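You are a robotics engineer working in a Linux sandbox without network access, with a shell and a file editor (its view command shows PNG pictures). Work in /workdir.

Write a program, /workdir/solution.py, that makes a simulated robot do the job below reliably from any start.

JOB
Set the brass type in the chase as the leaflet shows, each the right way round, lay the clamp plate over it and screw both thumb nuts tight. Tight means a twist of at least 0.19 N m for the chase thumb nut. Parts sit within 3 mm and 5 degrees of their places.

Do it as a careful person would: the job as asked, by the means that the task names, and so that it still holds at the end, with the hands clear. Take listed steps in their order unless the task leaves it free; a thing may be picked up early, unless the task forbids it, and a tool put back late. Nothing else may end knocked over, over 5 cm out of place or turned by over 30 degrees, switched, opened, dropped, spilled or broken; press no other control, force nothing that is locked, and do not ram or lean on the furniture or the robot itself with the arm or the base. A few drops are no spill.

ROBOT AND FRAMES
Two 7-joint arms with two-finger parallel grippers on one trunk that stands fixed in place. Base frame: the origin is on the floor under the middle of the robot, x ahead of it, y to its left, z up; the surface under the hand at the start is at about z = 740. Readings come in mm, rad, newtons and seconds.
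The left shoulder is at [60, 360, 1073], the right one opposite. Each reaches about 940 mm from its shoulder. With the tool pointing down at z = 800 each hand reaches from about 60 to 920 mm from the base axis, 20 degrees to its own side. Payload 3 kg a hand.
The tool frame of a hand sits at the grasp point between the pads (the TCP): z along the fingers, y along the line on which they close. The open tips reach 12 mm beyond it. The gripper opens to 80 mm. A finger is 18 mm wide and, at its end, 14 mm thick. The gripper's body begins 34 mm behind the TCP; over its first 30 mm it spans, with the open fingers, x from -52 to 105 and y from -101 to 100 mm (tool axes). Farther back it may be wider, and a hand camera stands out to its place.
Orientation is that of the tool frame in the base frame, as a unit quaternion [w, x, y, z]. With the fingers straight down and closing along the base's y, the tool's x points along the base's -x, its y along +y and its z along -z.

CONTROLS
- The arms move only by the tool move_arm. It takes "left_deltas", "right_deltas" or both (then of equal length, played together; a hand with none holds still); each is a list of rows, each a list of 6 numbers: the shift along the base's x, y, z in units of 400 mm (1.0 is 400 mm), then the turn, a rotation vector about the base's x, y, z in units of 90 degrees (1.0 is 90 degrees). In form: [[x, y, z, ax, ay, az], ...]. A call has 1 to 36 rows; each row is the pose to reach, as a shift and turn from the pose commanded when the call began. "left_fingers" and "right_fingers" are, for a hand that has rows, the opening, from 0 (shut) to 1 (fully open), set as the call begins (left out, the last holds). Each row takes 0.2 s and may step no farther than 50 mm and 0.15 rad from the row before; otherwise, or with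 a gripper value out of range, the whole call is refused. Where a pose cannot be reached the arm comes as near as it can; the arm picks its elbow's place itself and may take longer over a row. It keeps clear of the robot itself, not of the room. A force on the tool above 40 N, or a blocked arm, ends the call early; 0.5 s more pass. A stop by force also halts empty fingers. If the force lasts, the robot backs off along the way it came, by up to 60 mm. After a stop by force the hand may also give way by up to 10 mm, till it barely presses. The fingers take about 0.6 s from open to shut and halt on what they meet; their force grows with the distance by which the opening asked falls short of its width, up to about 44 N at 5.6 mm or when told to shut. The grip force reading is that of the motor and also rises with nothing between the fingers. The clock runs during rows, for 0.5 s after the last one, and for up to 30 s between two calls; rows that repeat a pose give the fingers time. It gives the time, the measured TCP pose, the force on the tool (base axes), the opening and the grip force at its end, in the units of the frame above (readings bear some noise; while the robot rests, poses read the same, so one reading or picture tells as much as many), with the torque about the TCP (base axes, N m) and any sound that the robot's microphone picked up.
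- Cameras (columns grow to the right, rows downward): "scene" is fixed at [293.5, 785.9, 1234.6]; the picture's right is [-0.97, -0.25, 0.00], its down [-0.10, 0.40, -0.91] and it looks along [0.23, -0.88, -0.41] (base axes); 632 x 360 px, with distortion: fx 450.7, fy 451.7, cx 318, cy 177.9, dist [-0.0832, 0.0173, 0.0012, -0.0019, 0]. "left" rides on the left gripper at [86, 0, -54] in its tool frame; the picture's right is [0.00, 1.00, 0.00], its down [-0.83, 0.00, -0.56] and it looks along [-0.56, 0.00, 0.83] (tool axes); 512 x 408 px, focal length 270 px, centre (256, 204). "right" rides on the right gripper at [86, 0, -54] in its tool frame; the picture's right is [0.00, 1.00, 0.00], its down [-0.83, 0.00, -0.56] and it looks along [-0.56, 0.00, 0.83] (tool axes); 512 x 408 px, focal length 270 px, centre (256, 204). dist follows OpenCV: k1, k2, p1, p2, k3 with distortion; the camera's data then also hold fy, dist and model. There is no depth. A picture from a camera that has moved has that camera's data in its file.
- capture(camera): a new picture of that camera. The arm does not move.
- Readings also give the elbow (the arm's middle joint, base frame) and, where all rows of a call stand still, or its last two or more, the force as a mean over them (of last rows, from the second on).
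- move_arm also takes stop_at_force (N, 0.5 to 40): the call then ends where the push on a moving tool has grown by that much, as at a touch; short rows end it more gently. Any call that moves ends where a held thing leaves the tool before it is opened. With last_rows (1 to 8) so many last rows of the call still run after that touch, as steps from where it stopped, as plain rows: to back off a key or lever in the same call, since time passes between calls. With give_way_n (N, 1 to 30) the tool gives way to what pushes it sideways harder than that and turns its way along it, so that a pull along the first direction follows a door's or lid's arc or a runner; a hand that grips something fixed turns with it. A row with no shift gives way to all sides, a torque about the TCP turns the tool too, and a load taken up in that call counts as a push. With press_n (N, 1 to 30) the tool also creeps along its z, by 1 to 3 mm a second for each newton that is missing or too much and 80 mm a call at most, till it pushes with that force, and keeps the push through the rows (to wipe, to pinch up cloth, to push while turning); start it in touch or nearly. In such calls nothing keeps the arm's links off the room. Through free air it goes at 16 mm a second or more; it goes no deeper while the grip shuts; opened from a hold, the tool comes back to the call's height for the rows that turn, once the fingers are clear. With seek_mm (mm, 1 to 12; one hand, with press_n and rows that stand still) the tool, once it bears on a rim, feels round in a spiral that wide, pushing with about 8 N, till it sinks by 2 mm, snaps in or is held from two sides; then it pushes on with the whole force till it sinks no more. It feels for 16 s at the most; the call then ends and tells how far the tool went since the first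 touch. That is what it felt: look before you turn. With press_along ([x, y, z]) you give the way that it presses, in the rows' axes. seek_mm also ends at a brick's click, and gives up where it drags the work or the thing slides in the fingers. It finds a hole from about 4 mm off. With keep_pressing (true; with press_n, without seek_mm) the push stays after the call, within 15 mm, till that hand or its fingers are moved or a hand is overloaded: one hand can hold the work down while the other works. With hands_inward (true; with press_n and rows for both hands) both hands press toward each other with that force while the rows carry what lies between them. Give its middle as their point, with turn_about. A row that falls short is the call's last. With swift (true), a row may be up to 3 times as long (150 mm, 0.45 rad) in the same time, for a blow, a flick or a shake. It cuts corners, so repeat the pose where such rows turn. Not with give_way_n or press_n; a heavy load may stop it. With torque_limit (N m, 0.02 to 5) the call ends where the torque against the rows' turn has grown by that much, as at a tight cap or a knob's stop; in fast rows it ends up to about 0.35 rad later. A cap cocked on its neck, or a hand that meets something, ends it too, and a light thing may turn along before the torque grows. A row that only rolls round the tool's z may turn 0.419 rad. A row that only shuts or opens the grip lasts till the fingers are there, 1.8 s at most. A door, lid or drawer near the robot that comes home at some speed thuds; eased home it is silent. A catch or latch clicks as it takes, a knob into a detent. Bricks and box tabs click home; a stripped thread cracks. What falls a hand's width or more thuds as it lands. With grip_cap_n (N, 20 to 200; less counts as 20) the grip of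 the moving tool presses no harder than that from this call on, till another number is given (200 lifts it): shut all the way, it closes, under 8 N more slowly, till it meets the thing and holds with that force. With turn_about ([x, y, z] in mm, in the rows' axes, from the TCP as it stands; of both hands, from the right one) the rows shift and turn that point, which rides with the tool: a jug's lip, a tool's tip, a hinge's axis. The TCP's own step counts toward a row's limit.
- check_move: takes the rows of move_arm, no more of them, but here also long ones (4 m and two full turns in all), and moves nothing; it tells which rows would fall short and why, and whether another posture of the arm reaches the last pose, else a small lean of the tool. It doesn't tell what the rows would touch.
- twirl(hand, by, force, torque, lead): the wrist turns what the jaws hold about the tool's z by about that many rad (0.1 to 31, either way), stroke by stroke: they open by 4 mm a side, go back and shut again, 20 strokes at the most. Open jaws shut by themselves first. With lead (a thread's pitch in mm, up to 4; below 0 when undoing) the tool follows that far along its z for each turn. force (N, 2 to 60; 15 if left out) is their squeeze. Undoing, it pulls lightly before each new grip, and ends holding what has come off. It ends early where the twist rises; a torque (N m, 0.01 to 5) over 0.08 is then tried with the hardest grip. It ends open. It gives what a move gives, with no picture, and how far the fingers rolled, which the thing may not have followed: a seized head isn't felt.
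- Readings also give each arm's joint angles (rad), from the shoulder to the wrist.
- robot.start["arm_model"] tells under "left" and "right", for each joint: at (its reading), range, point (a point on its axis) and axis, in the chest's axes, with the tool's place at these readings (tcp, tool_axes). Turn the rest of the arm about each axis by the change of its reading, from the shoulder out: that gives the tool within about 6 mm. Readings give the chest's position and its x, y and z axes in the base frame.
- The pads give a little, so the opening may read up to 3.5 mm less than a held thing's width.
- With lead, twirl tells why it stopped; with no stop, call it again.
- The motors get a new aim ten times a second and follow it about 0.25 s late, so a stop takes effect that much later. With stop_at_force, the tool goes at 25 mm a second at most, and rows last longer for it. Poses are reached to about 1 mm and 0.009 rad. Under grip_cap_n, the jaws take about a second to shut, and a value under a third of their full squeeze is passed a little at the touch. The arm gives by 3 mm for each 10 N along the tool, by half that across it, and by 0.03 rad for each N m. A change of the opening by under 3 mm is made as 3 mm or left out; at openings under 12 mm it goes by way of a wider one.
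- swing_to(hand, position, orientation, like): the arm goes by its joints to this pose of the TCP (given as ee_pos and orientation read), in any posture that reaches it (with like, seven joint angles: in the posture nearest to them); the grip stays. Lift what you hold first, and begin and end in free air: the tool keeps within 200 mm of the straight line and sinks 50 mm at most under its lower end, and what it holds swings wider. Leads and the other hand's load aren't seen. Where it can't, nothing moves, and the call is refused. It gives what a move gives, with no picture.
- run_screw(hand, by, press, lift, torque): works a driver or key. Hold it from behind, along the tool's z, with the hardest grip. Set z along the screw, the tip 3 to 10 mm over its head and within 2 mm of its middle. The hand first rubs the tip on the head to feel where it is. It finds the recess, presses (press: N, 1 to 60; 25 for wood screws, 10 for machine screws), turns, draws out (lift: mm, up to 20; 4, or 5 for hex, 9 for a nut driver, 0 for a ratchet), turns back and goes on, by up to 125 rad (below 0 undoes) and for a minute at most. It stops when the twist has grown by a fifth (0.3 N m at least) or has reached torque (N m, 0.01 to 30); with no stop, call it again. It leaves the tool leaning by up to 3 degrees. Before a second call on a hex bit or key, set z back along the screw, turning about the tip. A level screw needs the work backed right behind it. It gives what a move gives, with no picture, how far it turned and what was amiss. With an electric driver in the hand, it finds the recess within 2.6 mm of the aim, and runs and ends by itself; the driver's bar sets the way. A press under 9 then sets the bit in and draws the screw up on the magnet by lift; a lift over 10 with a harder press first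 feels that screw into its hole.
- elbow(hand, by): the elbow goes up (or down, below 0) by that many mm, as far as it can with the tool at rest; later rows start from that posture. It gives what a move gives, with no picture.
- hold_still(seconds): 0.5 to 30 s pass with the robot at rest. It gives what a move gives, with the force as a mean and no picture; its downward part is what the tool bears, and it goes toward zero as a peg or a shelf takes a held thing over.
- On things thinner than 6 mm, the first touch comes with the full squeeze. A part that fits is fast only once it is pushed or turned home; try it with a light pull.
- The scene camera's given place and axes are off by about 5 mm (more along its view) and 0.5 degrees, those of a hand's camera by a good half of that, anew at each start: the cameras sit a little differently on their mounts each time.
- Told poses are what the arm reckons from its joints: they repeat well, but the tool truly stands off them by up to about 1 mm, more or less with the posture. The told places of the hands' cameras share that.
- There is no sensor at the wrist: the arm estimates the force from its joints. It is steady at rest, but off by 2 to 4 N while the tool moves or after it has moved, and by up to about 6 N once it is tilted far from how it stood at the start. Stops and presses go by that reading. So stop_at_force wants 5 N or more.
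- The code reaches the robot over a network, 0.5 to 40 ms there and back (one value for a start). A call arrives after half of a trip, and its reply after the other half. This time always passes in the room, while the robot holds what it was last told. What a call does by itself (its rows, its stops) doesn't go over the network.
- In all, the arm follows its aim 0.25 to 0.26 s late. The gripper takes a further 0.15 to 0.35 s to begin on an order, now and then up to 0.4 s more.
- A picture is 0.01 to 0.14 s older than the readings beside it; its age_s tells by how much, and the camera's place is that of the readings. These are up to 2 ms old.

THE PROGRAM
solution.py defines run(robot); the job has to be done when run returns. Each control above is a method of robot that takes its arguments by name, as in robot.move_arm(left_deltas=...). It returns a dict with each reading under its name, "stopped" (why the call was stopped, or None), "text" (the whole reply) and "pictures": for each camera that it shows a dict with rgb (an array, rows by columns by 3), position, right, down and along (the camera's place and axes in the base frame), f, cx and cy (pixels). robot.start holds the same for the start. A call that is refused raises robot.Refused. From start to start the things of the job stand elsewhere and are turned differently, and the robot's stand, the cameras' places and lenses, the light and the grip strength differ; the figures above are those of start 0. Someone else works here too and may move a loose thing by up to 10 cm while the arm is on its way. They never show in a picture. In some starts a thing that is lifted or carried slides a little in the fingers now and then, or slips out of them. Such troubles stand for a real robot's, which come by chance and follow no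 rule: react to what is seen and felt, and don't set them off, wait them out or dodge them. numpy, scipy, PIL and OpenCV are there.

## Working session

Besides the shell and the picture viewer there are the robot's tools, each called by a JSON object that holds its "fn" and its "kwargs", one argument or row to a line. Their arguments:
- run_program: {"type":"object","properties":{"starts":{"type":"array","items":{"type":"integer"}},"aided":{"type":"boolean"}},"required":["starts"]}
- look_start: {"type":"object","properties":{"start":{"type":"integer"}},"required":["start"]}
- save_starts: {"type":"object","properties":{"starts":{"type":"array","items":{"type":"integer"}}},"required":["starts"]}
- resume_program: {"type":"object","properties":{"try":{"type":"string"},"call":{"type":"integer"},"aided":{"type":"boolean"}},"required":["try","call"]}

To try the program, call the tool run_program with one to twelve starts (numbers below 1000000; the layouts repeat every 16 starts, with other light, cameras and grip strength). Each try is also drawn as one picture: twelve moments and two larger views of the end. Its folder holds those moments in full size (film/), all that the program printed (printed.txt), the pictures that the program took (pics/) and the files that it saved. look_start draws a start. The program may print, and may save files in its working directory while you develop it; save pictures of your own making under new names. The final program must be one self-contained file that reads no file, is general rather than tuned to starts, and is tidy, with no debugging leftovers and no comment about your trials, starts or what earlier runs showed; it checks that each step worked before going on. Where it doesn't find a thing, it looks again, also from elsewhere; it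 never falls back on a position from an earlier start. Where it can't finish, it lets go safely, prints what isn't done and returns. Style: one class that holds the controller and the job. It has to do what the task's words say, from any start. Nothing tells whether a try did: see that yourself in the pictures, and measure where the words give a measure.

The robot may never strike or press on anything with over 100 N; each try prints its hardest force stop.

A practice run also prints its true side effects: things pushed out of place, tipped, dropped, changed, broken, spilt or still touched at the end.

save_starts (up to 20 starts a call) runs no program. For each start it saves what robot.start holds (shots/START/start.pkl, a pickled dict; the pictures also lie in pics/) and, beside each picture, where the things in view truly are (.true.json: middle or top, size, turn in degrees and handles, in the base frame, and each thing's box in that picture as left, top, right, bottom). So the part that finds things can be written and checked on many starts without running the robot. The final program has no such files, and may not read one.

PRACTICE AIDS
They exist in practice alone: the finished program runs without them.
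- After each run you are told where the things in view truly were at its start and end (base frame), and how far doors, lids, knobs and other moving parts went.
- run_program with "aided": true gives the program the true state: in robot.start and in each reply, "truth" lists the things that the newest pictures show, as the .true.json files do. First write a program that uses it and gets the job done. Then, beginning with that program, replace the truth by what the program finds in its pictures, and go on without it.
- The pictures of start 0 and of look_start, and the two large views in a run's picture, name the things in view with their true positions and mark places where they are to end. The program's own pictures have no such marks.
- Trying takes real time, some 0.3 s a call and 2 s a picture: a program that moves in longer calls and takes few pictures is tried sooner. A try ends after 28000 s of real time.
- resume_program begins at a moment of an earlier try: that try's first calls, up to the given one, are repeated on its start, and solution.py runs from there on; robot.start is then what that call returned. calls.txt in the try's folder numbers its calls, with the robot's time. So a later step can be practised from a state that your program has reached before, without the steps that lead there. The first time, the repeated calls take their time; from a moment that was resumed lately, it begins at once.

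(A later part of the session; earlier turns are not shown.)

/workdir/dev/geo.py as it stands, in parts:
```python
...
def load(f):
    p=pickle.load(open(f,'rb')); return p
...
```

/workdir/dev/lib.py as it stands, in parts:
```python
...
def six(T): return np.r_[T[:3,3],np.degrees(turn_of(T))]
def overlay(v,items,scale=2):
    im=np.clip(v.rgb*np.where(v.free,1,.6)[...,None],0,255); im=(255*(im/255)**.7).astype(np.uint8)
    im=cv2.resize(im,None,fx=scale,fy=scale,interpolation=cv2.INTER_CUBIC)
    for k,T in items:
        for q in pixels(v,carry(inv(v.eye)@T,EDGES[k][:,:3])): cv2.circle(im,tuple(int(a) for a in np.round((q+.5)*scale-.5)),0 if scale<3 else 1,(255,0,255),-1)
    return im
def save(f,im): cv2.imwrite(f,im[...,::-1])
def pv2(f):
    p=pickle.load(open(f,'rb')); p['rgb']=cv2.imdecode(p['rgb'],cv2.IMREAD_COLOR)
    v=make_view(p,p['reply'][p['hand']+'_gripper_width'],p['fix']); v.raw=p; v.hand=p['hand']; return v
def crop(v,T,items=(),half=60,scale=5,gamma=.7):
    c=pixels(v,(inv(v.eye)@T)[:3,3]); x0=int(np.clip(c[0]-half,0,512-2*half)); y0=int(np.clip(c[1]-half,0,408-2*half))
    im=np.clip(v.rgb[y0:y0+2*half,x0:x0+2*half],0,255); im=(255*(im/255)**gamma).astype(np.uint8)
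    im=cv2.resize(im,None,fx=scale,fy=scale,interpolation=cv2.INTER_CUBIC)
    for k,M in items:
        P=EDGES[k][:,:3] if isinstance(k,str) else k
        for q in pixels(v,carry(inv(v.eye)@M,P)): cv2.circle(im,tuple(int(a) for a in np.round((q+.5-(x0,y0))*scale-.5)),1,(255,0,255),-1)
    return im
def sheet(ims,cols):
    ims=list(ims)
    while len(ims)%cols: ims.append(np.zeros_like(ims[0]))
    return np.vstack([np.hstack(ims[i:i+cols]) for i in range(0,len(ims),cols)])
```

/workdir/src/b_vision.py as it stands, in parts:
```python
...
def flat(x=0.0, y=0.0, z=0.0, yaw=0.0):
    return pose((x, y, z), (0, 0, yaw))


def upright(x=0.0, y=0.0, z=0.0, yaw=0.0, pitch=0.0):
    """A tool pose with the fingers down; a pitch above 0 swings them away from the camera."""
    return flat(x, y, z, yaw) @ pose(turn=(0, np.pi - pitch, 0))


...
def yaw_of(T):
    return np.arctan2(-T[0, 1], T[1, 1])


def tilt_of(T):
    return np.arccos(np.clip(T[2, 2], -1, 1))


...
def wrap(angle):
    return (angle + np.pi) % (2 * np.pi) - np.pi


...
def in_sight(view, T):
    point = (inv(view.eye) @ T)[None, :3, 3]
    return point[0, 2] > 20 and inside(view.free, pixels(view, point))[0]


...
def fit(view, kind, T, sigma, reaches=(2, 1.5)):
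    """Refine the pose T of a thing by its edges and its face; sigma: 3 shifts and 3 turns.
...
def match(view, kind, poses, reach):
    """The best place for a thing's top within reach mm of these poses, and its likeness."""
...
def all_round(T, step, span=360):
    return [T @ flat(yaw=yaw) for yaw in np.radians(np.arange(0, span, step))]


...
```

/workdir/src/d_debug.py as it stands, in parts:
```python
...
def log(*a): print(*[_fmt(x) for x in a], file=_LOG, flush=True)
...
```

View /workdir/runs/016_start0/film.png

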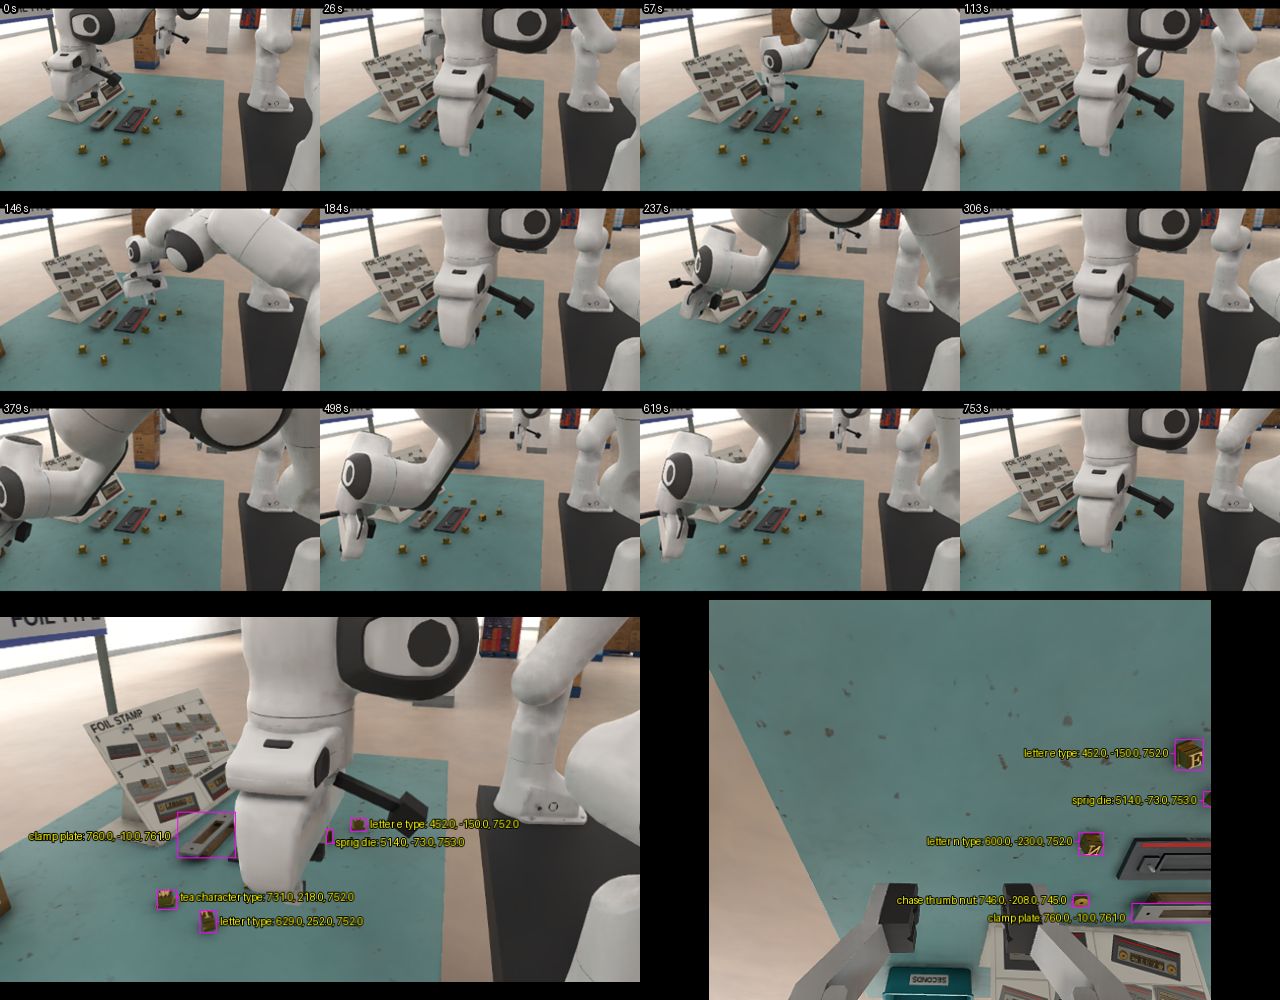

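```bash
cd /workdir; cat > dev/d1.py <<'EOF'
exec(open('/workdir/dev/lib.py').read())
ims=[]
for s,ns,nm in ((0,(25,26),'sprig'),(3,(21,22),'sprig'),(5,(38,42,43),'letter t')):
    for n in ns:
        v=pv2(f'runs/016_start{s}/v{n:03d}.pkl'); p=v.raw
        for t in p['truth']:
            if nm in t['name']:
                print(s,n,t); ims.append(crop(v,flat(*t['centre']),half=45,scale=4))
save('o.png',sheet(ims,4))
EOF
python3 dev/d1.py; grep -h "left the tool" runs/016_start0/log.txt | cut -c1-900; sed -n 25,46p runs/016_start5/log.txt | cut -c1-260; grep -n "check:" runs/016_start5/log.txt | head -8 | cut -c1-250
```

```text
0 25 {'name': 'sprig die', 'centre': [514.0, -73.0, 753.0], 'size': [26.0, 30.0, 23.0], 'yaw': 76.0, 'tilt': 90, 'foot_top_z': [740.0, 766.0]}
0 26 {'name': 'sprig die', 'centre': [514.0, -73.0, 753.0], 'size': [26.0, 30.0, 23.0], 'yaw': 76.0, 'tilt': 90, 'foot_top_z': [740.0, 766.0]}
3 21 {'name': 'sprig die', 'centre': [736.0, -63.0, 752.0], 'size': [26.0, 30.0, 23.0], 'yaw': -81.0, 'tilt': 0, 'foot_top_z': [740.0, 763.0]}
3 22 {'name': 'sprig die', 'centre': [736.0, -63.0, 752.0], 'size': [26.0, 30.0, 23.0], 'yaw': -81.0, 'tilt': 0, 'foot_top_z': [740.0, 763.0]}
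5 38 {'name': 'letter t type', 'centre': [548.0, 282.0, 752.0], 'size': [19.0, 30.0, 23.0], 'yaw': -14.0, 'tilt': 0, 'foot_top_z': [740.0, 763.0]}
5 42 {'name': 'letter t type', 'centre': [605.0, 210.0, 749.0], 'size': [19.0, 30.0, 23.0], 'yaw': 116.0, 'tilt': 90, 'foot_top_z': [740.0, 759.0]}
5 43 {'name': 'letter t type', 'centre': [605.0, 210.0, 749.0], 'size': [19.0, 30.0, 23.0], 'yaw': 116.0, 'tilt': 90, 'foot_top_z': [740.0, 759.0]}
   c85 move_arm stopped in row 4 (left hand): the held thing left the tool; the commanded pose is now the measured one (stopped in row 4 (left hand): the held thing left the tool; the commanded pose is now the measured one) ()
[67 c47 left] set_type sprig
[67 c47 left] park
   c50 elbow None () (left hand out of reach, approached as far as the arm can: row 1)
   check: right hand would fall short: row 3, 4, 5, 6 (row 3: joint 7 at its end (1 is at the shoulder); short by 19.0 mm and 0.576 rad; another posture of the arm reaches the last pose)
      -> can_follow False
   check: right hand would fall short: row 3, 4, 5, 6 (row 3: joint 7 at its end (1 is at the shoulder); short by 19.0 mm and 0.576 rad; another posture of the arm reaches the last pose)
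      -> can_follow False
   check: right hand would fall short: row 3, 4, 5, 6 (row 3: joint 7 at its end (1 is at the shoulder); short by 19.0 mm and 0.576 rad; another posture of the arm reaches the last pose)
      -> can_follow False
   check: right hand would fall short: row 3, 4, 5, 6 (row 3: joint 7 at its end (1 is at the shoulder); short by 19.0 mm and 0.576 rad; another posture of the arm reaches the last pose)
      -> can_follow False
[92 c54 right] stopover sprig {hand=right grasp={cost=2.00 plain=True width=22 opening=35 tool=[-2.0, 0.0, 20.5, 0.0, 180.0, 0.0] spin=[0.0, 0.0, 0.0, 0.0, 0.0, 0.0]} direct=False tool=[782.29, -160.06, 762.05, -20.23, 178.86, 0.0] cost=51.57} [40.4, 0.0, 10.0
      -> stopover [740.0, -60.0, 741.55, 0.0, 0.0, 0.0]
[92 c55 right] pick sprig {cost=2.00 plain=True width=22 opening=35 tool=[-2.0, 0.0, 20.5, 0.0, 180.0, 0.0] spin=[0.0, 0.0, 0.0, 0.0, 0.0, 0.0]}
      fit view17 sprig 0.9118749 d [0.13, 0.13, 0.18, -0.0, -0.0, 2.03] at [784.16, -158.73, 741.73, 0.0, -0.0, 14.93]
      fit view18 sprig 0.8925872 d [0.67, 0.15, -0.21, 0.0, 0.0, -0.08] at [784.05, -158.6, 741.52, 0.0, 0.0, 14.85]
      fit view19 sprig 0.91482794 d [0.08, 0.04, 0.09, 0.28, -0.43, -0.04] at [784.17, -158.36, 756.51, 0.33, -0.39, 14.8]
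      fit view19 sprig 0.912834 d [0.07, -0.09, 0.0, 0.0, 0.0, -0.21] at [784.19, -158.49, 756.42, 0.0, 0.0, 14.64]
      in_hand [-1.65, 0.09, 20.61] [-1.65, -0.09, 20.61, -0.08, -180.0, 0.0] w 21.80
[104 c65 right] put_down [740.0, -60.0, 741.55, 0.0, 0.0, 0.0]
      fit view20 sprig 0.91437453 d [0.12, 0.14, 0.06, 0.26, -0.59, 0.11] at [740.07, -60.89, 755.96, 0.61, -0.71, -0.3]
      fit view20 sprig 0.9109997 d [0.0, 0.02, 0.0, -0.0, 0.0, -0.01] at [739.95, -61.02, 755.9, 0.34, -0.11, -0.42]
28:   check: right hand would fall short: row 3, 4, 5, 6 (row 3: joint 7 at its end (1 is at the shoulder); short by 19.0 mm and 0.576 rad; another posture of the arm reaches the last pose)
30:   check: right hand would fall short: row 3, 4, 5, 6 (row 3: joint 7 at its end (1 is at the shoulder); short by 19.0 mm and 0.576 rad; another posture of the arm reaches the last pose)
32:   check: right hand would fall short: row 3, 4, 5, 6 (row 3: joint 7 at its end (1 is at the shoulder); short by 19.0 mm and 0.576 rad; another posture of the arm reaches the last pose)
34:   check: right hand would fall short: row 3, 4, 5, 6 (row 3: joint 7 at its end (1 is at the shoulder); short by 19.0 mm and 0.576 rad; another posture of the arm reaches the last pose)
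49:   check: right hand would fall short: row 3, 4, 5, 6 (row 3: joint 7 at its end (1 is at the shoulder); short by 1.0 mm and 0.977 rad; another posture of the arm reaches the last pose)
51:   check: right hand would fall short: row 3, 4, 5, 6 (row 3: joint 7 at its end (1 is at the shoulder); short by 1.0 mm and 0.977 rad; another posture of the arm reaches the last pose)
53:   check: right hand would fall short: row 3, 4, 5, 6 (row 3: joint 7 at its end (1 is at the shoulder); short by 2.0 mm and 0.977 rad; another posture of the arm reaches the last pose)
55:   check: right hand would fall short: row 3, 4, 5, 6 (row 3: joint 7 at its end (1 is at the shoulder); short by 2.0 mm and 0.977 rad; another posture of the arm reaches the last pose)
```

View /workdir/o.png

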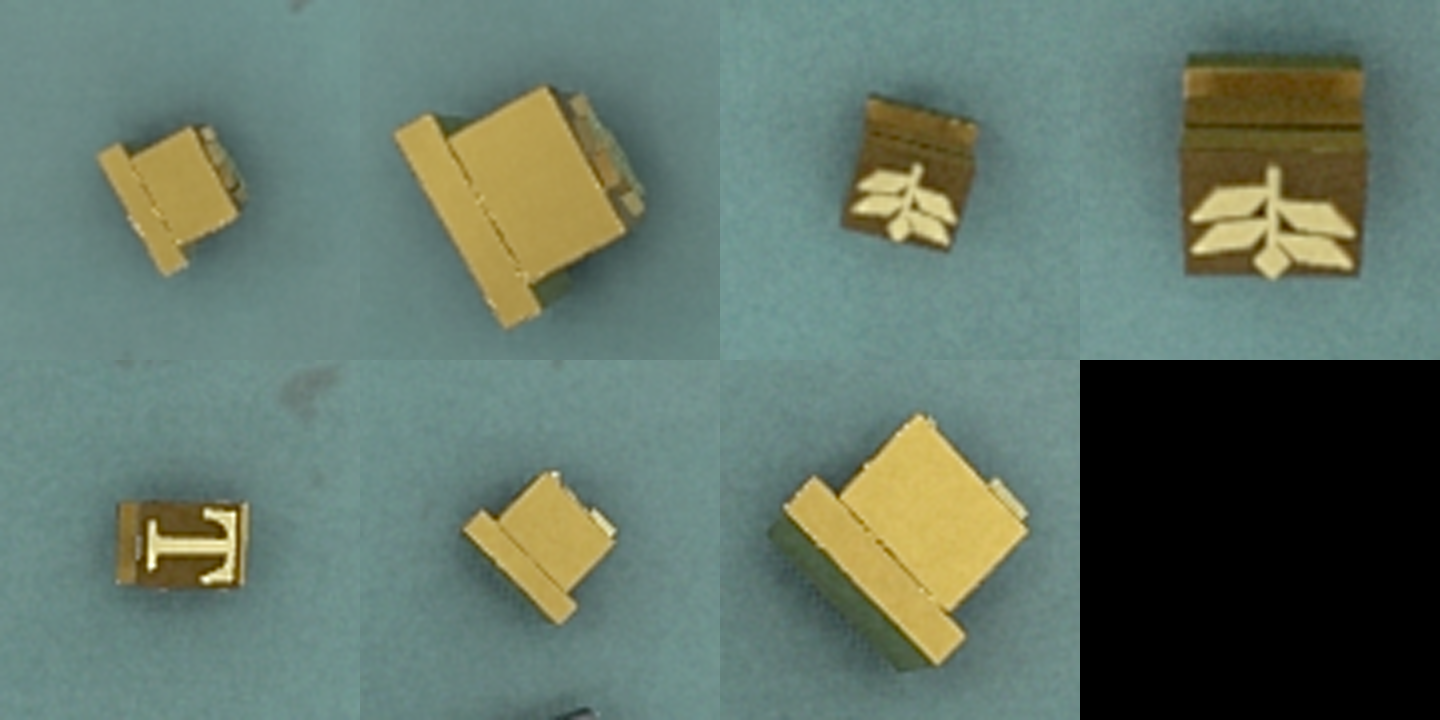

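```bash
cd /workdir; cat > dev/j1.py <<'EOF'
exec(open('/workdir/dev/lib.py').read())
import os
st=pickle.load(open('shots/0/start.pkl','rb'))
for h in ('left','right'):
    m=st['arm_model'][h]; print(h,m.keys() if isinstance(m,dict) else m)
    print(m)
    break
rows={'left':[],'right':[]}
for f in sorted(glob.glob('runs/016_start*/v*.pkl')):
    p=pickle.load(open(f,'rb')); h=p['hand']; T=p['tool']; side={'right':1,'left':-1}[h]
    if tilt_of(T@upright())>0.1: continue
    x,y,_=T[:3,3]-np.array([60,-360*side,1073]); mid=np.arctan2(y,x)+side*np.pi/4
    q=p['reply'][h+'_joint angles']
    rows[h].append((wrap(yaw_of(T)-mid),q[6],q[2],q[4],q[0],np.hypot(x,y)))
for h,r in rows.items():
    r=np.array(r); r=r[np.argsort(r[:,0])]; print(h); print(r[::max(1,len(r)//22)])
EOF
python3 dev/j1.py | cut -c1-1500
```

```text
left dict_keys(['at', 'range', 'point', 'axis', 'slides', 'tcp', 'tool_axes'])
{'at': [0.09844, 0.20106, 0.03054, 2.04971, -0.0082, 0.89064, 0.13299], 'range': [[-2.86234, 2.86234], [-1.72788, 1.72788], [-2.86234, 2.86234], [0.10472, 3.03687], [-2.86234, 2.86234], [-0.57596, 3.12414], [-3.64774, 2.07694]], 'point': [[60.0, 360.0, 0.0], [60.0, 360.0, 0.0], [122.8, 353.8, 309.6], [203.0, 343.3, 293.2], [550.4, 297.4, 115.9], [550.4, 297.4, 115.9], [637.6, 285.7, 8.9]], 'axis': [[0.0, 0.0, -1.0], [0.0983, 0.9952, 0.0], [-0.1987, 0.0196, -0.9799], [0.1281, 0.9917, -0.0061], [-0.7707, 0.1034, 0.6287], [0.1331, 0.9911, 0.0002], [-0.0002, -0.0002, 1.0]], 'slides': [False, False, False, False, False, False, False], 'tcp': [637.7, 285.7, -91.1], 'tool_axes': [[-1.0, 0.0005, -0.0002], [0.0005, 1.0, 0.0002], [0.0002, 0.0002, -1.0]]}
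left
[[ -2.34  -2.89   0.27  -0.34  -0.3  581.15]
 [ -2.07  -2.77   0.15  -0.12  -0.29 572.59]
 [ -2.05  -2.71   0.14  -0.17  -0.2  521.15]
 [ -0.74  -1.04   0.82  -0.77  -0.21 595.72]
 [ -0.53  -0.95   0.62  -0.6   -0.17 632.75]
 [ -0.48  -0.97   0.41  -0.48  -0.34 636.62]
 [ -0.43  -1.18   0.01  -0.04   0.34 617.43]
 [ -0.4   -1.14   0.06  -0.07   0.33 625.41]
 [ -0.38  -0.87   0.45  -0.52  -0.44 685.5 ]
 [ -0.36  -1.17  -0.04   0.04   0.07 691.07]
 [ -0.34  -0.72   0.65  -0.66  -0.16 642.78]
 [ -0.32  -0.7    0.66  -0.69  -0.12 653.24]
 [ -0.24  -0.68   0.52  -0.54   0.03 616.72]
 [ -0.15  -0.61   0.5   -0.53   0.19 663.83]
 [ -0.04  -0.57   0.42  -0.38  -0.11 559.57]
 [  0.18  -0.32   0.41  -0.43  -0.11 559.64]
 [  0.71   0.29   0.37  -0.5   -0.28 492.65]
 [  0.78   0.24   0.5   -0.44  -0.01 723.74]
 [  0.79   0.25   0.5   -0.45  -0.02 724.21]
 [  0.82   0.25   0.29  -0.33  -0.22 648.76]
 [  0.99   0.48   0.31  -0.39  -0.32 449.89]
 [  1.38   0.64   0.19  -0.1    0.44 703.56]
 [  1.47   0.91   0.42  -0.33   0.23 524.17]
 [  2.01   1.31   0.13  -0.12   0.34 588.43]]
right
[[ -2.02   1.23  -0.     0.     0.5  654.54]
 [ -2.01   1.25   0.04  -0.04   0.62 774.88]
 [ -1.38   0.63   0.12  -0.07   0.49 703.74]
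 [ -1.37   0.63   0.15  -0.09   0.47 703.9 ]
 [ -1.21   0.55   0.24  -0.26   0.24 741.  ]
 [ -1.2    0.53   0.24  -0.23   0.24 740.92]
 [ -1.11   0.35   0.09  -0.03   0.25 637.24]
 [ -0.84   0.19   0.32  -0.3    0.04 748.59]
 [ -0.79  -0.05  -0.12   0.11   0.59 776.76]
 [ -0.54  -0.09   0.32  -0.35   0.13 749.37]
 [  0.05  -0.73   0.08  -0.14   0.71 408.76]
 [  0.11  -0.95  -0.09   0.1    0.59 636.95]
 [  0.11  -0.64   0.27  -0.35   0.18 444.93]
 [  0.11  -0.54   0.77  -0.84   0.18 742.83]
 [  0.17  -0.65   0.57  -0.6    0.19 716.78]
 [  0.19  -0.77   0.45  -0.48   0.3  759.89]
 [  0.36  -0.84   0.53  -0.6    0.02 715.77]
 [  0.53  -1.05   0.55  -0.56   0.27 735.93]
 [  0.78  -1.55   0.15  -0.07   0.48 652.92]
 [  0.79  -1.57   0.13  -0.05   0.49 652.14]
 [  1.19  -1.77   0.25  -0.29  -0.06 537.91]
 [  1.32  -1.83   0.48  -0.4    0.08 545.98]
 [  1.95  -2.4    0.67  -0.73  -0.04 742.42]]
```

```bash
cd /workdir; python3 - <<'EOF'
import re,numpy as np
for s in range(6):
    last=None
    for i,l in enumerate(open(f'runs/016_start{s}/log.txt')):
        if '] pick ' in l: last=None; nm=l.split('pick ')[1][:8]
        if 'in_hand' in l:
            v=np.array(eval(re.findall(r'\[.*?\]',l)[0]))
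            if last is not None and np.linalg.norm(v-last)>0.9: print(s,i,nm,last,v)
            last=v
    L=open(f'runs/016_start{s}/log.txt').read()
    print(s,'attempts', len(re.findall(r'bring .* 24.50 ',L)),'inspect',re.findall(r'-> (?:True|False) (\[[^\]]*\])\n\[\d+ c\d+ \w+\] (?:set_type|lay|fit|park)',L))
EOF
grep -n -A75 "start_nut 78" runs/016_start1/log.txt | grep -v "fit view.* chase" | cut -c1-150 | head -70
```

```text
0 attempts 0 inspect []
1 241 nut 1 {c [-0.51 -0.   14.45] [-1.85 -0.04 13.31]
1 306 nut 1 {c [-1.65  0.02 13.31] [-2.670e+00 -1.000e-02  1.266e+01]
1 381 nut 1 {c [-2.54 -0.02 12.65] [ 1.24  0.04 15.04]
1 392 nut 2 {c [-0.03  0.03 14.7 ] [-1.56 -0.03 13.37]
1 529 nut 1 {c [-5.400e-01  1.000e-02  1.446e+01] [-1.99 -0.13 14.6 ]
1 attempts 5 inspect ['[39.76, 0.36, 10.0, 0.0, 0.0, 0.18]', '[18.15, 0.65, 10.0, -0.0, 0.0, 0.38]', '[0.03, 0.38, 10.0, 0.0, -0.0, -0.22]', '[-19.17, 0.56, 10.0, 0.0, 0.0, -0.29]', '[-41.25, 0.37, 10.0, 0.0, -0.0, 0.08]', '[-0.25, 0.82, 16.56, 0.27, 0.01, 0.03]', '[78.46, 0.12, 21.8, -0.0, 0.0, -0.0]', '[-78.25, -0.04, 21.8, 0.0, 0.0, 0.0]']
2 attempts 5 inspect ['[41.4, 0.32, 10.0, 0.0, -0.0, -0.48]', '[18.37, 0.45, 10.0, 0.0, 0.0, -0.39]', '[0.14, 0.31, 10.0, 0.0, -0.0, -0.22]', '[-19.45, -0.04, 10.0, -0.0, 0.0, 0.16]', '[-40.18, -0.26, 10.0, -0.0, -0.0, -0.06]']
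3 144 E {cost= [-1.5   0.19 20.24] [-3.86  0.14 20.24]
3 attempts 5 inspect ['[40.04, 0.34, 10.0, -0.0, 0.0, -0.09]', '[16.93, 0.07, 10.0, -0.0, -0.0, 0.0]', '[-2.37, 0.15, 10.0, 0.0, -0.0, -0.35]', '[-19.37, 0.12, 10.0, 0.0, -0.0, -0.01]', '[-40.32, 0.31, 10.0, -0.0, 0.0, -0.06]']
4 133 A {cost= [-2.500e+00  1.000e-02  2.032e+01] [-2.27  0.06 22.91]
4 attempts 5 inspect ['[41.55, 0.25, 10.0, 0.0, 0.0, -0.45]', '[17.46, -0.15, 10.0, -0.0, -0.0, 0.53]', '[-0.6, -0.38, 10.0, -0.0, 0.0, 0.32]', '[-19.15, 0.41, 10.0, -0.0, -0.0, -0.44]', '[-40.8, 0.4, 10.0, 0.0, 0.0, -0.04]']
5 attempts 1 inspect ['[40.13, 0.31, 10.0, 0.0, 0.0, -0.43]']
232:[313 c221 left] start_nut 78.00
233-[313 c221 left] park
234-   c223 elbow None () (left hand out of reach, approached as far as the arm can: row 1)
235-[318 c224 right] pick nut 1 {cost=1.00 plain=True width=26 opening=40 tool=[0.0, -0.0, 14.5, -180.0, 0.0, 0.0] spin=[0.0, 0.0, 0.0, -0.0, -0.0, -1
236-      fit view62 nut 0.97 d [0.91, 0.27, 0.91, -0.0, 0.0, -0.0] at [616.11, -118.03, 740.69, 0.0, -0.0, -120.0]
237-      fit view63 nut 1.00 d [0.12, 0.17, 0.02, -0.0, 0.0, 0.0] at [615.17, -118.49, 740.71, 0.0, 0.0, -120.0]
238-      fit view64 nut 0.99 d [-0.16, 0.0, -0.74, 0.06, -0.12, 0.0] at [615.02, -118.57, 755.42, -0.09, -0.14, -120.0]
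239-      fit view64 nut 0.93 d [0.63, -0.02, 0.0, 0.0, -0.0, 0.0] at [614.61, -119.25, 756.16, 0.0, -0.0, -120.0]
240-      in_hand [-0.51, -0.0, 14.45] [0.49, 0.02, 14.45, 179.9, 0.16, 0.09] w 24.70
241-      fit view65 nut 0.86 d [2.13, 0.07, 1.27, 0.14, -3.42, 0.0] at [592.18, 20.14, 786.06, -1.31, -3.0, -54.19]
242-      in_hand [-1.85, -0.04, 13.31] [2.63, -0.05, 13.18, -179.88, -0.15, 5.27] w 24.70
244-[333 c236 right] bring [78.0, 0.0, 28.0, 0.0, 0.0, 36.0] 38.00 (step 5.00)
245-      -> False [78.17, -0.31, 38.77, -0.05, 0.23, 36.2] (-0.30 0.90 -1.10)
246-      fit view66 nut 0.93 d [1.44, 0.11, 0.9, 0.14, -0.2, -0.0] at [590.61, 19.86, 780.17, 0.17, -0.05, -53.48]
247-      fit view66 nut 0.91 d [-0.11, -0.0, -0.0, -0.0, -0.0, -0.0] at [589.6, 21.05, 779.28, 0.13, 0.2, -53.48]
248-      in_hand [-1.74, -0.04, 13.31] [2.52, -0.04, 13.19, -179.88, -0.15, 5.27] w 24.70
250-[334 c238 right] bring [78.0, 0.0, 28.0, 0.0, 0.0, 36.0] 34.00
251-      -> False [77.65, -0.13, 34.08, -0.05, 0.23, 36.19] (0.20 1.80 -0.20)
252-[336 c239 right] bring [78.0, 0.0, 28.0, 0.0, 0.0, 36.0] 31.50
253-      -> False [77.75, -0.13, 32.08, -0.05, 0.23, 36.19] (0.00 2.20 -0.40)
254-[337 c240 right] bring [78.0, 0.0, 28.0, 0.0, 0.0, 36.0] 26.00 (step 2.00)
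255-   c241 move_arm stopped in row 4 (right hand): the force on the tool changed by as much as was asked; the commanded pose now lies on the row's li
256-      -> True [77.95, 0.07, 30.68, -0.05, 0.23, 36.19] (0.40 2.50 -0.80)
257-[341 c242 right] holds_fast
258-      -> holds_fast False
259-[345 c245 right] bring [78.0, 0.5, 28.0, 0.0, 0.0, 36.0] 38.00 (step 5.00)
260-      -> False [78.23, 0.7, 38.08, 0.19, 0.31, 35.82] (-1.40 0.30 -2.40)
261-      fit view67 nut 0.89 d [0.74, -0.04, 0.44, 0.13, -1.22, 0.0] at [590.97, 20.2, 779.44, -0.09, -1.1, -53.85]
262-      fit view67 nut 0.89 d [-0.0, -0.07, 0.0, -0.0, -0.0, -0.0] at [590.51, 20.78, 779.0, 0.36, 0.08, -53.85]
263-      in_hand [-1.74, 0.04, 13.31] [2.51, 0.03, 13.19, -179.88, -0.15, 5.27] w 24.70
265-[347 c247 right] bring [78.0, 0.5, 28.0, 0.0, 0.0, 36.0] 34.00
266-      -> False [77.87, 0.63, 33.55, 0.19, 0.31, 35.94] (-0.20 -0.20 -2.10)
267-[349 c248 right] bring [78.0, 0.5, 28.0, 0.0, 0.0, 36.0] 31.50
268-      -> False [77.87, 0.53, 31.55, 0.19, 0.31, 35.94] (0.70 -0.50 -1.80)
269-[350 c249 right] bring [78.0, 0.5, 28.0, 0.0, 0.0, 36.0] 26.00 (step 2.00)
270-   c250 move_arm stopped in row 3 (right hand): the force on the tool changed by as much as was asked; the commanded pose now lies on the row's li
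271-      -> True [77.87, 0.93, 30.75, 0.19, 0.31, 35.94] (0.60 -1.00 -1.20)
272-[354 c251 right] holds_fast
273-      -> holds_fast False
274-[358 c254 right] bring [78.0, -0.5, 28.0, 0.0, 0.0, 36.0] 38.00 (step 5.00)
275-      -> False [78.26, -0.46, 37.76, 0.11, -0.1, 35.89] (0.40 -0.40 -0.40)
276-      fit view68 nut 0.86 d [1.23, 0.07, 0.69, 0.15, -1.53, 0.0] at [589.95, 19.68, 779.07, -0.57, -1.63, -53.89]
277-      fit view68 nut 0.95 d [0.08, 0.01, 0.0, -0.0, 0.0, 0.0] at [589.23, 20.57, 778.38, 0.0, -0.15, -53.89]
278-      in_hand [-1.82, 0.02, 13.31] [2.59, 0.02, 13.18, -179.88, -0.15, 5.27] w 24.70
280-[361 c256 right] bring [78.0, -0.5, 28.0, 0.0, 0.0, 36.0] 34.00
281-      -> False [77.33, -0.58, 34.41, 0.11, -0.1, 35.92] (0.70 0.30 1.20)
282-[362 c257 right] bring [78.0, -0.5, 28.0, 0.0, 0.0, 36.0] 31.50
283-      -> False [78.33, -0.38, 31.81, 0.11, -0.1, 35.92] (0.60 0.50 1.30)
284-[363 c258 right] bring [78.0, -0.5, 28.0, 0.0, 0.0, 36.0] 26.00 (step 2.00)
285-   c259 move_arm stopped in row 4 (right hand): the force on the tool changed by as much as was asked; the commanded pose now lies on the row's li
286-      -> True [78.12, 0.29, 30.41, 0.02, -0.02, 35.92] (0.90 0.10 0.60)
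287-[367 c260 right] holds_fast
288-      -> holds_fast False
289-[371 c263 right] bring [77.2, 0.0, 28.0, 0.0, 0.0, 36.0] 38.00 (step 5.00)
290-      -> False [77.37, 0.2, 37.51, 0.01, -0.19, 35.56] (0.10 -1.30 -1.60)
291-      fit view69 nut 0.86 d [0.39, -0.04, 0.22, 0.1, -2.2, 0.0] at [590.21, 21.23, 778.6, -1.07, -2.23, -54.24]
292-      fit view69 nut 0.85 d [-0.16, -0.0, 0.0, -0.0, -0.0, -0.0] at [589.92, 21.7, 778.38, -0.13, -0.15, -54.25]
293-      in_hand [-1.65, 0.02, 13.31] [2.43, 0.02, 13.19, -179.88, -0.15, 5.27] w 24.70
295-[374 c265 right] bring [77.2, 0.0, 28.0, 0.0, 0.0, 36.0] 34.00
296-      -> False [77.19, 0.38, 34.03, 0.03, -0.18, 36.04] (0.00 -0.70 -1.50)
297-[375 c266 right] bring [77.2, 0.0, 28.0, 0.0, 0.0, 36.0] 31.50
298-      -> False [77.39, 0.38, 31.93, 0.03, -0.18, 36.04] (0.00 -1.00 -0.50)
299-[376 c267 right] bring [77.2, 0.0, 28.0, 0.0, 0.0, 36.0] 26.00 (step 2.00)
300-   c268 move_arm stopped in row 4 (right hand): the force on the tool changed by as much as was asked; the commanded pose now lies on the row's li
301-      -> True [76.99, 0.19, 30.53, 0.03, -0.18, 36.04] (0.30 -1.80 -0.80)
302-[380 c269 right] holds_fast
303-      -> holds_fast False
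304-[384 c272 right] bring [78.8, 0.0, 28.0, 0.0, 0.0, 36.0] 38.00 (step 5.00)
305-      -> False [78.69, -0.32, 38.03, 0.03, -0.18, 36.04] (0.40 1.20 -1.10)
306-      fit view70 nut 0.87 d [1.7, 0.06, 0.82, 0.13, -3.11, 0.0] at [590.46, 18.77, 779.56, -1.45, -3.09, -53.72]
```

```bash
cd /workdir; cat > dev/p1.py <<'EOF'
exec(open('/workdir/dev/lib.py').read())
ims=[]
for s,P in ((2,flat(710,40,758,-np.pi/2)),(3,flat(760,140,758,-np.pi/2))):
    for n in range(1,18):
        v=pv2(f'runs/016_start{s}/v{n:03d}.pkl'); v.eye=v.told@pv2(f'runs/016_start{s}/v{18+(v.hand=="left")*0:03d}.pkl').raw['fix'] if 0 else v.eye
        if not all(in_sight(v,P@flat(x)) for x in (-78,78)): continue
        below = v.eye[:3, 3] + v.eye[:3, 2] * (740 - v.eye[2, 3]) / v.eye[2, 2]
        T,l=match(v,'plate',all_round(flat(*below[:2],758),5,180),270)
        T2,sc=fit(v,'plate',T,(5,5,6,0,0,.06),(6,4,2,1.5))
        T3,l3=match(v,'plate',[P],9); T3,s3=fit(v,'plate',T3,(5,5,6,0,0,.06),(6,4,2,1.5))
        print(s,n,six(T),round(l,2),round(sc,2),'| true',round(l3,2),round(s3,2),six(T3))
        if len(ims)<(2 if s==2 else 4): ims.append(overlay(v,[('plate',T2)],scale=1))
save('o.png',cv2.resize(sheet(ims,2),None,fx=1.4,fy=1.4))
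EOF
python3 dev/p1.py
```

```text
2 1 [713.32  46.89 758.     0.     0.    90.  ] 0.84 1.0 | true 0.83 1.0 [708.35  41.75 764.86  -0.     0.   -89.9 ]
2 2 [719.46  33.92 758.     0.     0.    90.  ] 0.74 1.0 | true 0.73 1.0 [713.85  39.34 763.92   0.    -0.   -89.37]
2 5 [466.59  75.98 758.     0.     0.   115.  ] 0.96 0.0 | true 0.84 0.99 [712.82  37.07 761.1   -0.     0.   -89.56]
2 8 [466.95 163.38 758.     0.     0.   115.  ] 1.0 0.0 | true 0.82 1.0 [709.24  41.23 763.39   0.    -0.   -89.75]
2 10 [403.91 137.61 758.     0.     0.    65.  ] 1.0 0.0 | true 0.3 0.74 [703.95  38.45 764.07   0.    -0.   -90.21]
2 12 [510.91 359.47 758.     0.     0.    60.  ] 1.0 0.0 | true 0.55 1.0 [707.91  38.38 763.25   0.    -0.   -89.89]
2 15 [455.55 226.09 758.     0.     0.    25.  ] 1.0 0.0 | true 0.26 0.58 [713.47  35.36 759.01  -0.     0.   -88.33]
3 1 [ 286.06 -244.74  758.      0.      0.    140.  ] 0.96 0.0 | true 0.78 1.0 [758.19 140.39 760.6    0.    -0.   -90.23]
3 2 [394.5  465.75 758.     0.     0.   100.  ] 1.0 0.0 | true 0.85 1.0 [754.26 140.03 754.95   0.    -0.   -90.37]
3 3 [192.19 413.26 758.     0.     0.   100.  ] 1.0 0.0 | true 0.63 0.96 [754.32 139.1  756.24   0.     0.   -90.43]
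3 4 [476.88 231.42 758.     0.     0.    80.  ] 1.0 0.0 | true 0.89 0.97 [754.15 140.65 756.61  -0.    -0.   -90.18]
3 5 [498.25 187.94 758.     0.     0.    95.  ] 1.0 0.0 | true 0.88 0.98 [755.24 140.   757.6   -0.    -0.   -90.43]
3 8 [501.83 251.88 758.     0.     0.    95.  ] 1.0 0.0 | true 0.87 0.99 [760.   141.97 758.6    0.    -0.   -89.96]
3 13 [905.16 324.66 758.     0.     0.     0.  ] 1.0 0.0 | true 0.56 0.95 [756.74 137.43 755.55   0.     0.   -90.23]
3 14 [787.72 362.2  758.     0.     0.     0.  ] 1.0 0.0 | true 0.34 0.6 [743.52 145.55 759.36   0.    -0.   -91.31]
```

View /workdir/o.png

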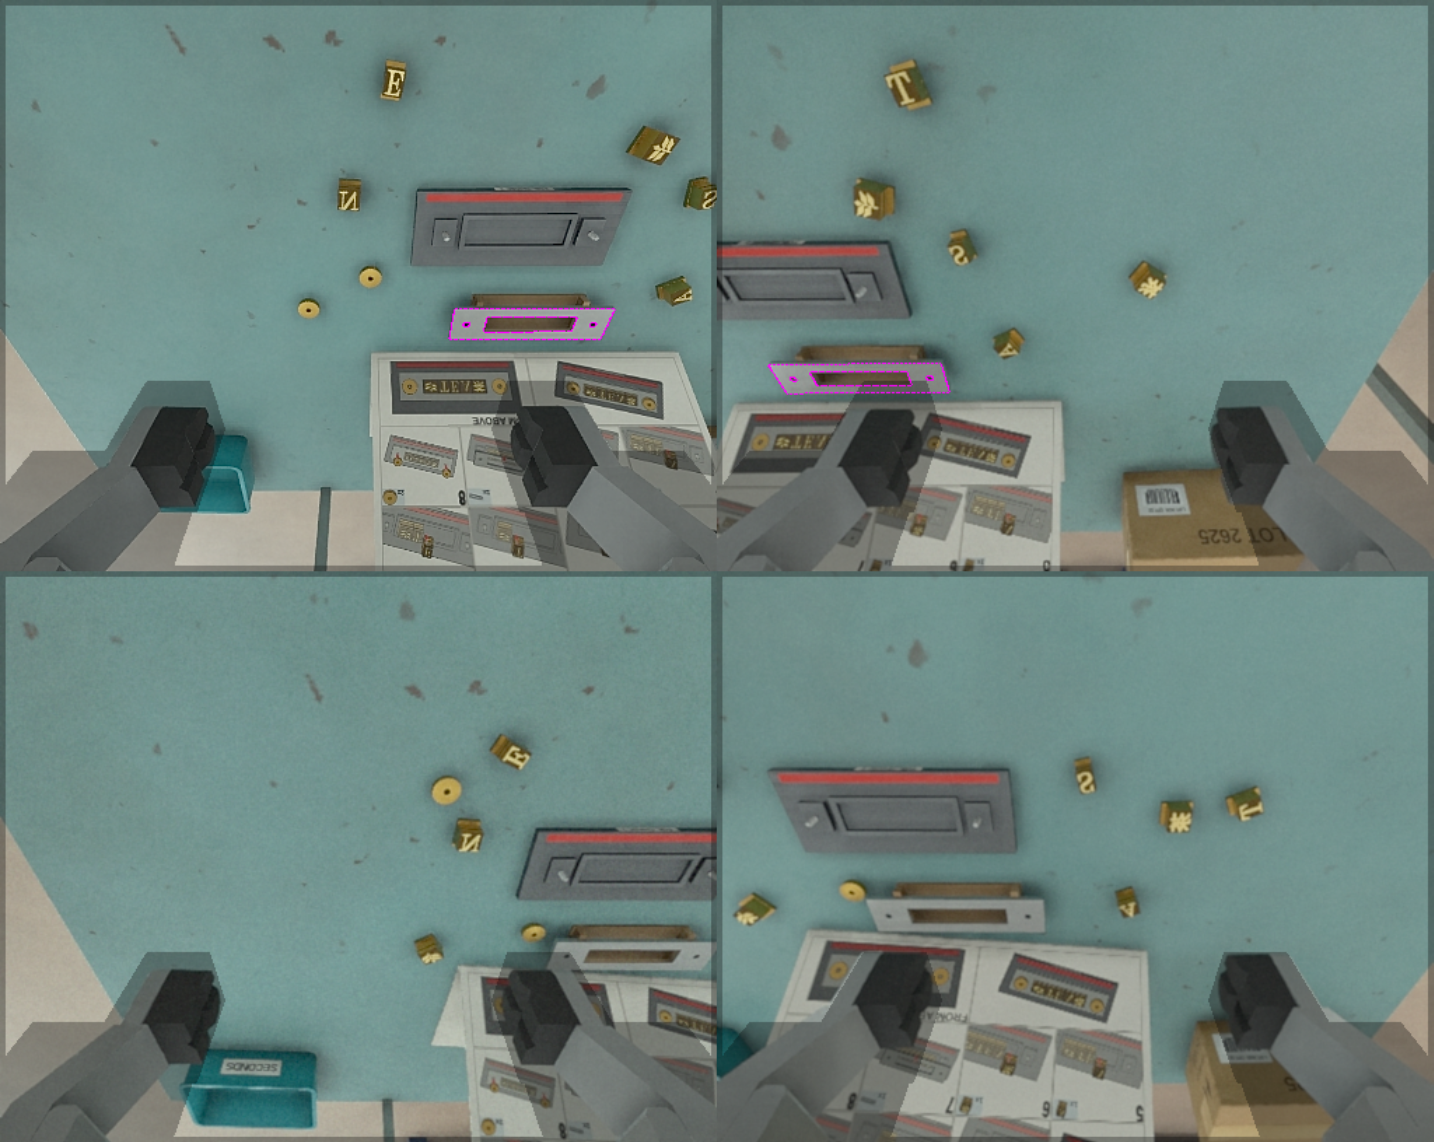

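```bash
cd /workdir; sed -n 130,162p runs/016_start3/log.txt | cut -c1-150; sed -n 128,137p runs/016_start4/log.txt | cut -c1-150; cat > dev/n5.py <<'EOF'
exec(open('/workdir/dev/lib.py').read())
ims=[]
ih=pv2('runs/016_start1/v064.pkl').raw['in_hand']
for n in (64,65,66):
    v=pv2(f'runs/016_start1/v{n:03d}.pkl'); p=v.raw; T=p['tool']@ih
    ims.append(crop(v,T@flat(z=6),[('nut',T)],half=50,scale=5))
for n in (64,65,66):
    v=pv2(f'runs/016_start1/v{n:03d}.pkl'); p=v.raw; T=p['tool']@ih
    ims.append(crop(v,T@flat(z=6),[],half=50,scale=5))
save('o.png',sheet(ims,3))
EOF
python3 dev/n5.py
```

```text
      fit view40 chase 0.88 d [0.28, 0.02, -0.31, -0.0, -0.0, -0.01] at [639.42, 100.54, 739.34, -0.0, -0.0, -90.0]
      fit view40 T 0.97622836 d [-0.27, 0.07, 0.0, -0.0, -0.0, 0.0] at [639.5, 83.62, 749.34, -0.0, -0.0, -90.0]
      -> True [16.93, 0.07, 10.0, -0.0, -0.0, 0.0]
[224 c151 left] set_type E
[224 c151 left] park
   c153 elbow None () (left hand out of reach, approached as far as the arm can: row 1)
[229 c154 right] pick E {cost=2.00 plain=True width=22 opening=35 tool=[-2.0, -0.0, 20.5, -180.0, 0.0, 0.0] spin=[0.0, 0.0, 0.0, 0.0, 0.0, 0.0]}
      fit view41 E 0.9658777 d [0.48, -0.26, 0.82, 0.0, -0.0, -0.07] at [513.75, -54.77, 740.24, 0.0, -0.0, -25.83]
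      fit view42 E 0.9428154 d [-0.3, 0.17, -0.45, -0.0, 0.0, -0.07] at [513.56, -54.48, 739.79, 0.0, -0.0, -25.9]
      fit view43 E 0.8855353 d [-0.03, -0.13, 0.5, 0.01, 0.53, -0.05] at [513.49, -54.97, 755.53, 0.13, 0.52, -25.95]
      fit view43 E 0.8755711 d [-0.62, -0.15, -0.0, 0.0, 0.0, -0.03] at [512.95, -54.73, 755.03, 0.0, 0.0, -25.93]
      in_hand [-1.5, 0.19, 20.24] [1.62, 0.16, 20.24, -179.92, 0.48, 0.53] w 21.40
      fit view44 E 0.59707797 d [-1.92, -0.03, -0.01, -0.18, 8.65, -0.05] at [638.31, 105.57, 783.48, 7.05, 7.01, -89.37]
      fit view44 E 0.9321474 d [-1.58, 0.06, -0.82, -0.03, 1.34, -0.19] at [638.42, 102.98, 782.65, 1.46, 1.14, -89.72]
      fit view44 E 0.90801483 d [2.35, 0.06, 0.0, -0.0, 0.0, 0.02] at [638.43, 101.3, 783.46, 0.43, 0.06, -89.51]
      in_hand [-3.86, 0.14, 20.24] [3.97, 0.09, 20.22, -179.92, 0.52, 0.53] w 21.40
      fit view44 chase 0.90 d [-0.36, 0.12, -0.45, -0.0, -0.0, -0.09] at [638.6, 101.14, 739.53, -0.0, 0.0, -90.05]
[247 c167 right] bring [-2.5, 0.0, 10.0, 0.0, 0.0, 0.0] 24.50 (step 5.00)
      -> False [-3.26, -0.07, 24.53, 0.24, 0.31, 0.54] (0.90 2.10 0.50)
      fit view45 E 0.94019705 d [-2.07, -0.06, -1.0, -0.13, 1.56, -0.03] at [638.48, 106.15, 763.04, 1.55, 1.39, -89.52]
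      fit view45 E 0.9384555 d [0.19, -0.01, 0.0, 0.0, 0.0, -0.14] at [638.55, 103.89, 764.03, 0.44, 0.06, -89.65]
      in_hand [-4.04, 0.14, 20.24] [4.16, 0.1, 20.22, -179.92, 0.29, 0.53] w 21.40
      fit view45 chase 0.93 d [0.45, -0.16, 0.03, 0.0, 0.0, 0.0] at [638.43, 100.69, 739.56, -0.0, -0.0, -90.05]
[248 c169 right] bring [0.0, 0.0, 10.0, 0.0, 0.0, 0.0] 20.50
      -> False [0.27, -0.27, 20.3, 0.08, -0.17, -0.09] (1.00 1.80 0.20)
[250 c170 right] bring [0.0, 0.0, 10.0, 0.0, 0.0, 0.0] 18.00
      -> False [0.27, 0.03, 18.4, 0.08, -0.17, -0.09] (0.70 1.80 0.30)
[251 c171 right] bring [0.0, 0.0, 10.0, 0.0, 0.0, 0.0] 8.00 (step 2.00)
      -> False [0.17, 0.23, 11.2, 0.08, -0.17, -0.09] (-0.70 0.60 5.90)
[253 c172 right] release
[256 c175 right] inspect E view46 [0.0, 0.0, 10.0, 0.0, 0.0, 0.0]
      fit view46 chase 0.88 d [-0.08, 0.22, 0.1, -0.0, -0.0, 0.01] at [638.65, 100.76, 739.66, -0.0, -0.0, -90.04]
      fit view46 E 0.96100855 d [-0.12, 0.15, 0.0, 0.0, -0.0, -0.35] at [638.8, 103.13, 749.66, -0.0, -0.0, -90.39]
      fit view42 A 0.9755118 d [0.27, 0.11, -0.07, -0.0, -0.0, 0.1] at [695.95, 316.59, 739.95, -0.0, -0.0, -76.71]
      fit view43 A 0.959136 d [0.13, 0.05, 0.58, 0.18, -0.67, 0.08] at [695.74, 316.85, 755.62, -0.3, -0.69, -76.63]
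      fit view43 A 0.94964194 d [0.78, -0.01, 0.0, 0.0, 0.0, -0.09] at [695.84, 316.22, 755.04, -0.0, 0.0, -76.81]
      in_hand [-2.5, 0.01, 20.32] [-2.39, -0.01, 20.33, 0.46, -179.68, 0.06] w 21.80
      fit view44 A -0.03748834 d [0.15, 0.05, -1.83, -0.27, 7.81, 0.01] at [640.76, 120.93, 781.68, 5.69, 6.31, -89.82]
      fit view44 A 0.96521324 d [4.17, 0.05, -2.6, 0.27, 0.24, -0.02] at [640.76, 121.41, 780.91, 0.17, -0.05, -89.99]
      in_hand [-2.27, 0.06, 22.91] [-2.04, 0.05, 22.93, 0.49, -179.43, 0.48] w 21.60
      fit view44 chase 0.85 d [-0.35, -0.32, 0.06, -0.0, -0.0, 0.03] at [640.79, 99.74, 740.11, -0.0, -0.0, -90.04]
[206 c147 left] bring [-21.45, 0.0, 10.0, 0.0, 0.0, 0.0] 24.50 (step 5.00)
      -> False [-21.08, -0.07, 24.42, -0.18, -0.41, 0.05] (0.10 -0.40 -2.10)
```

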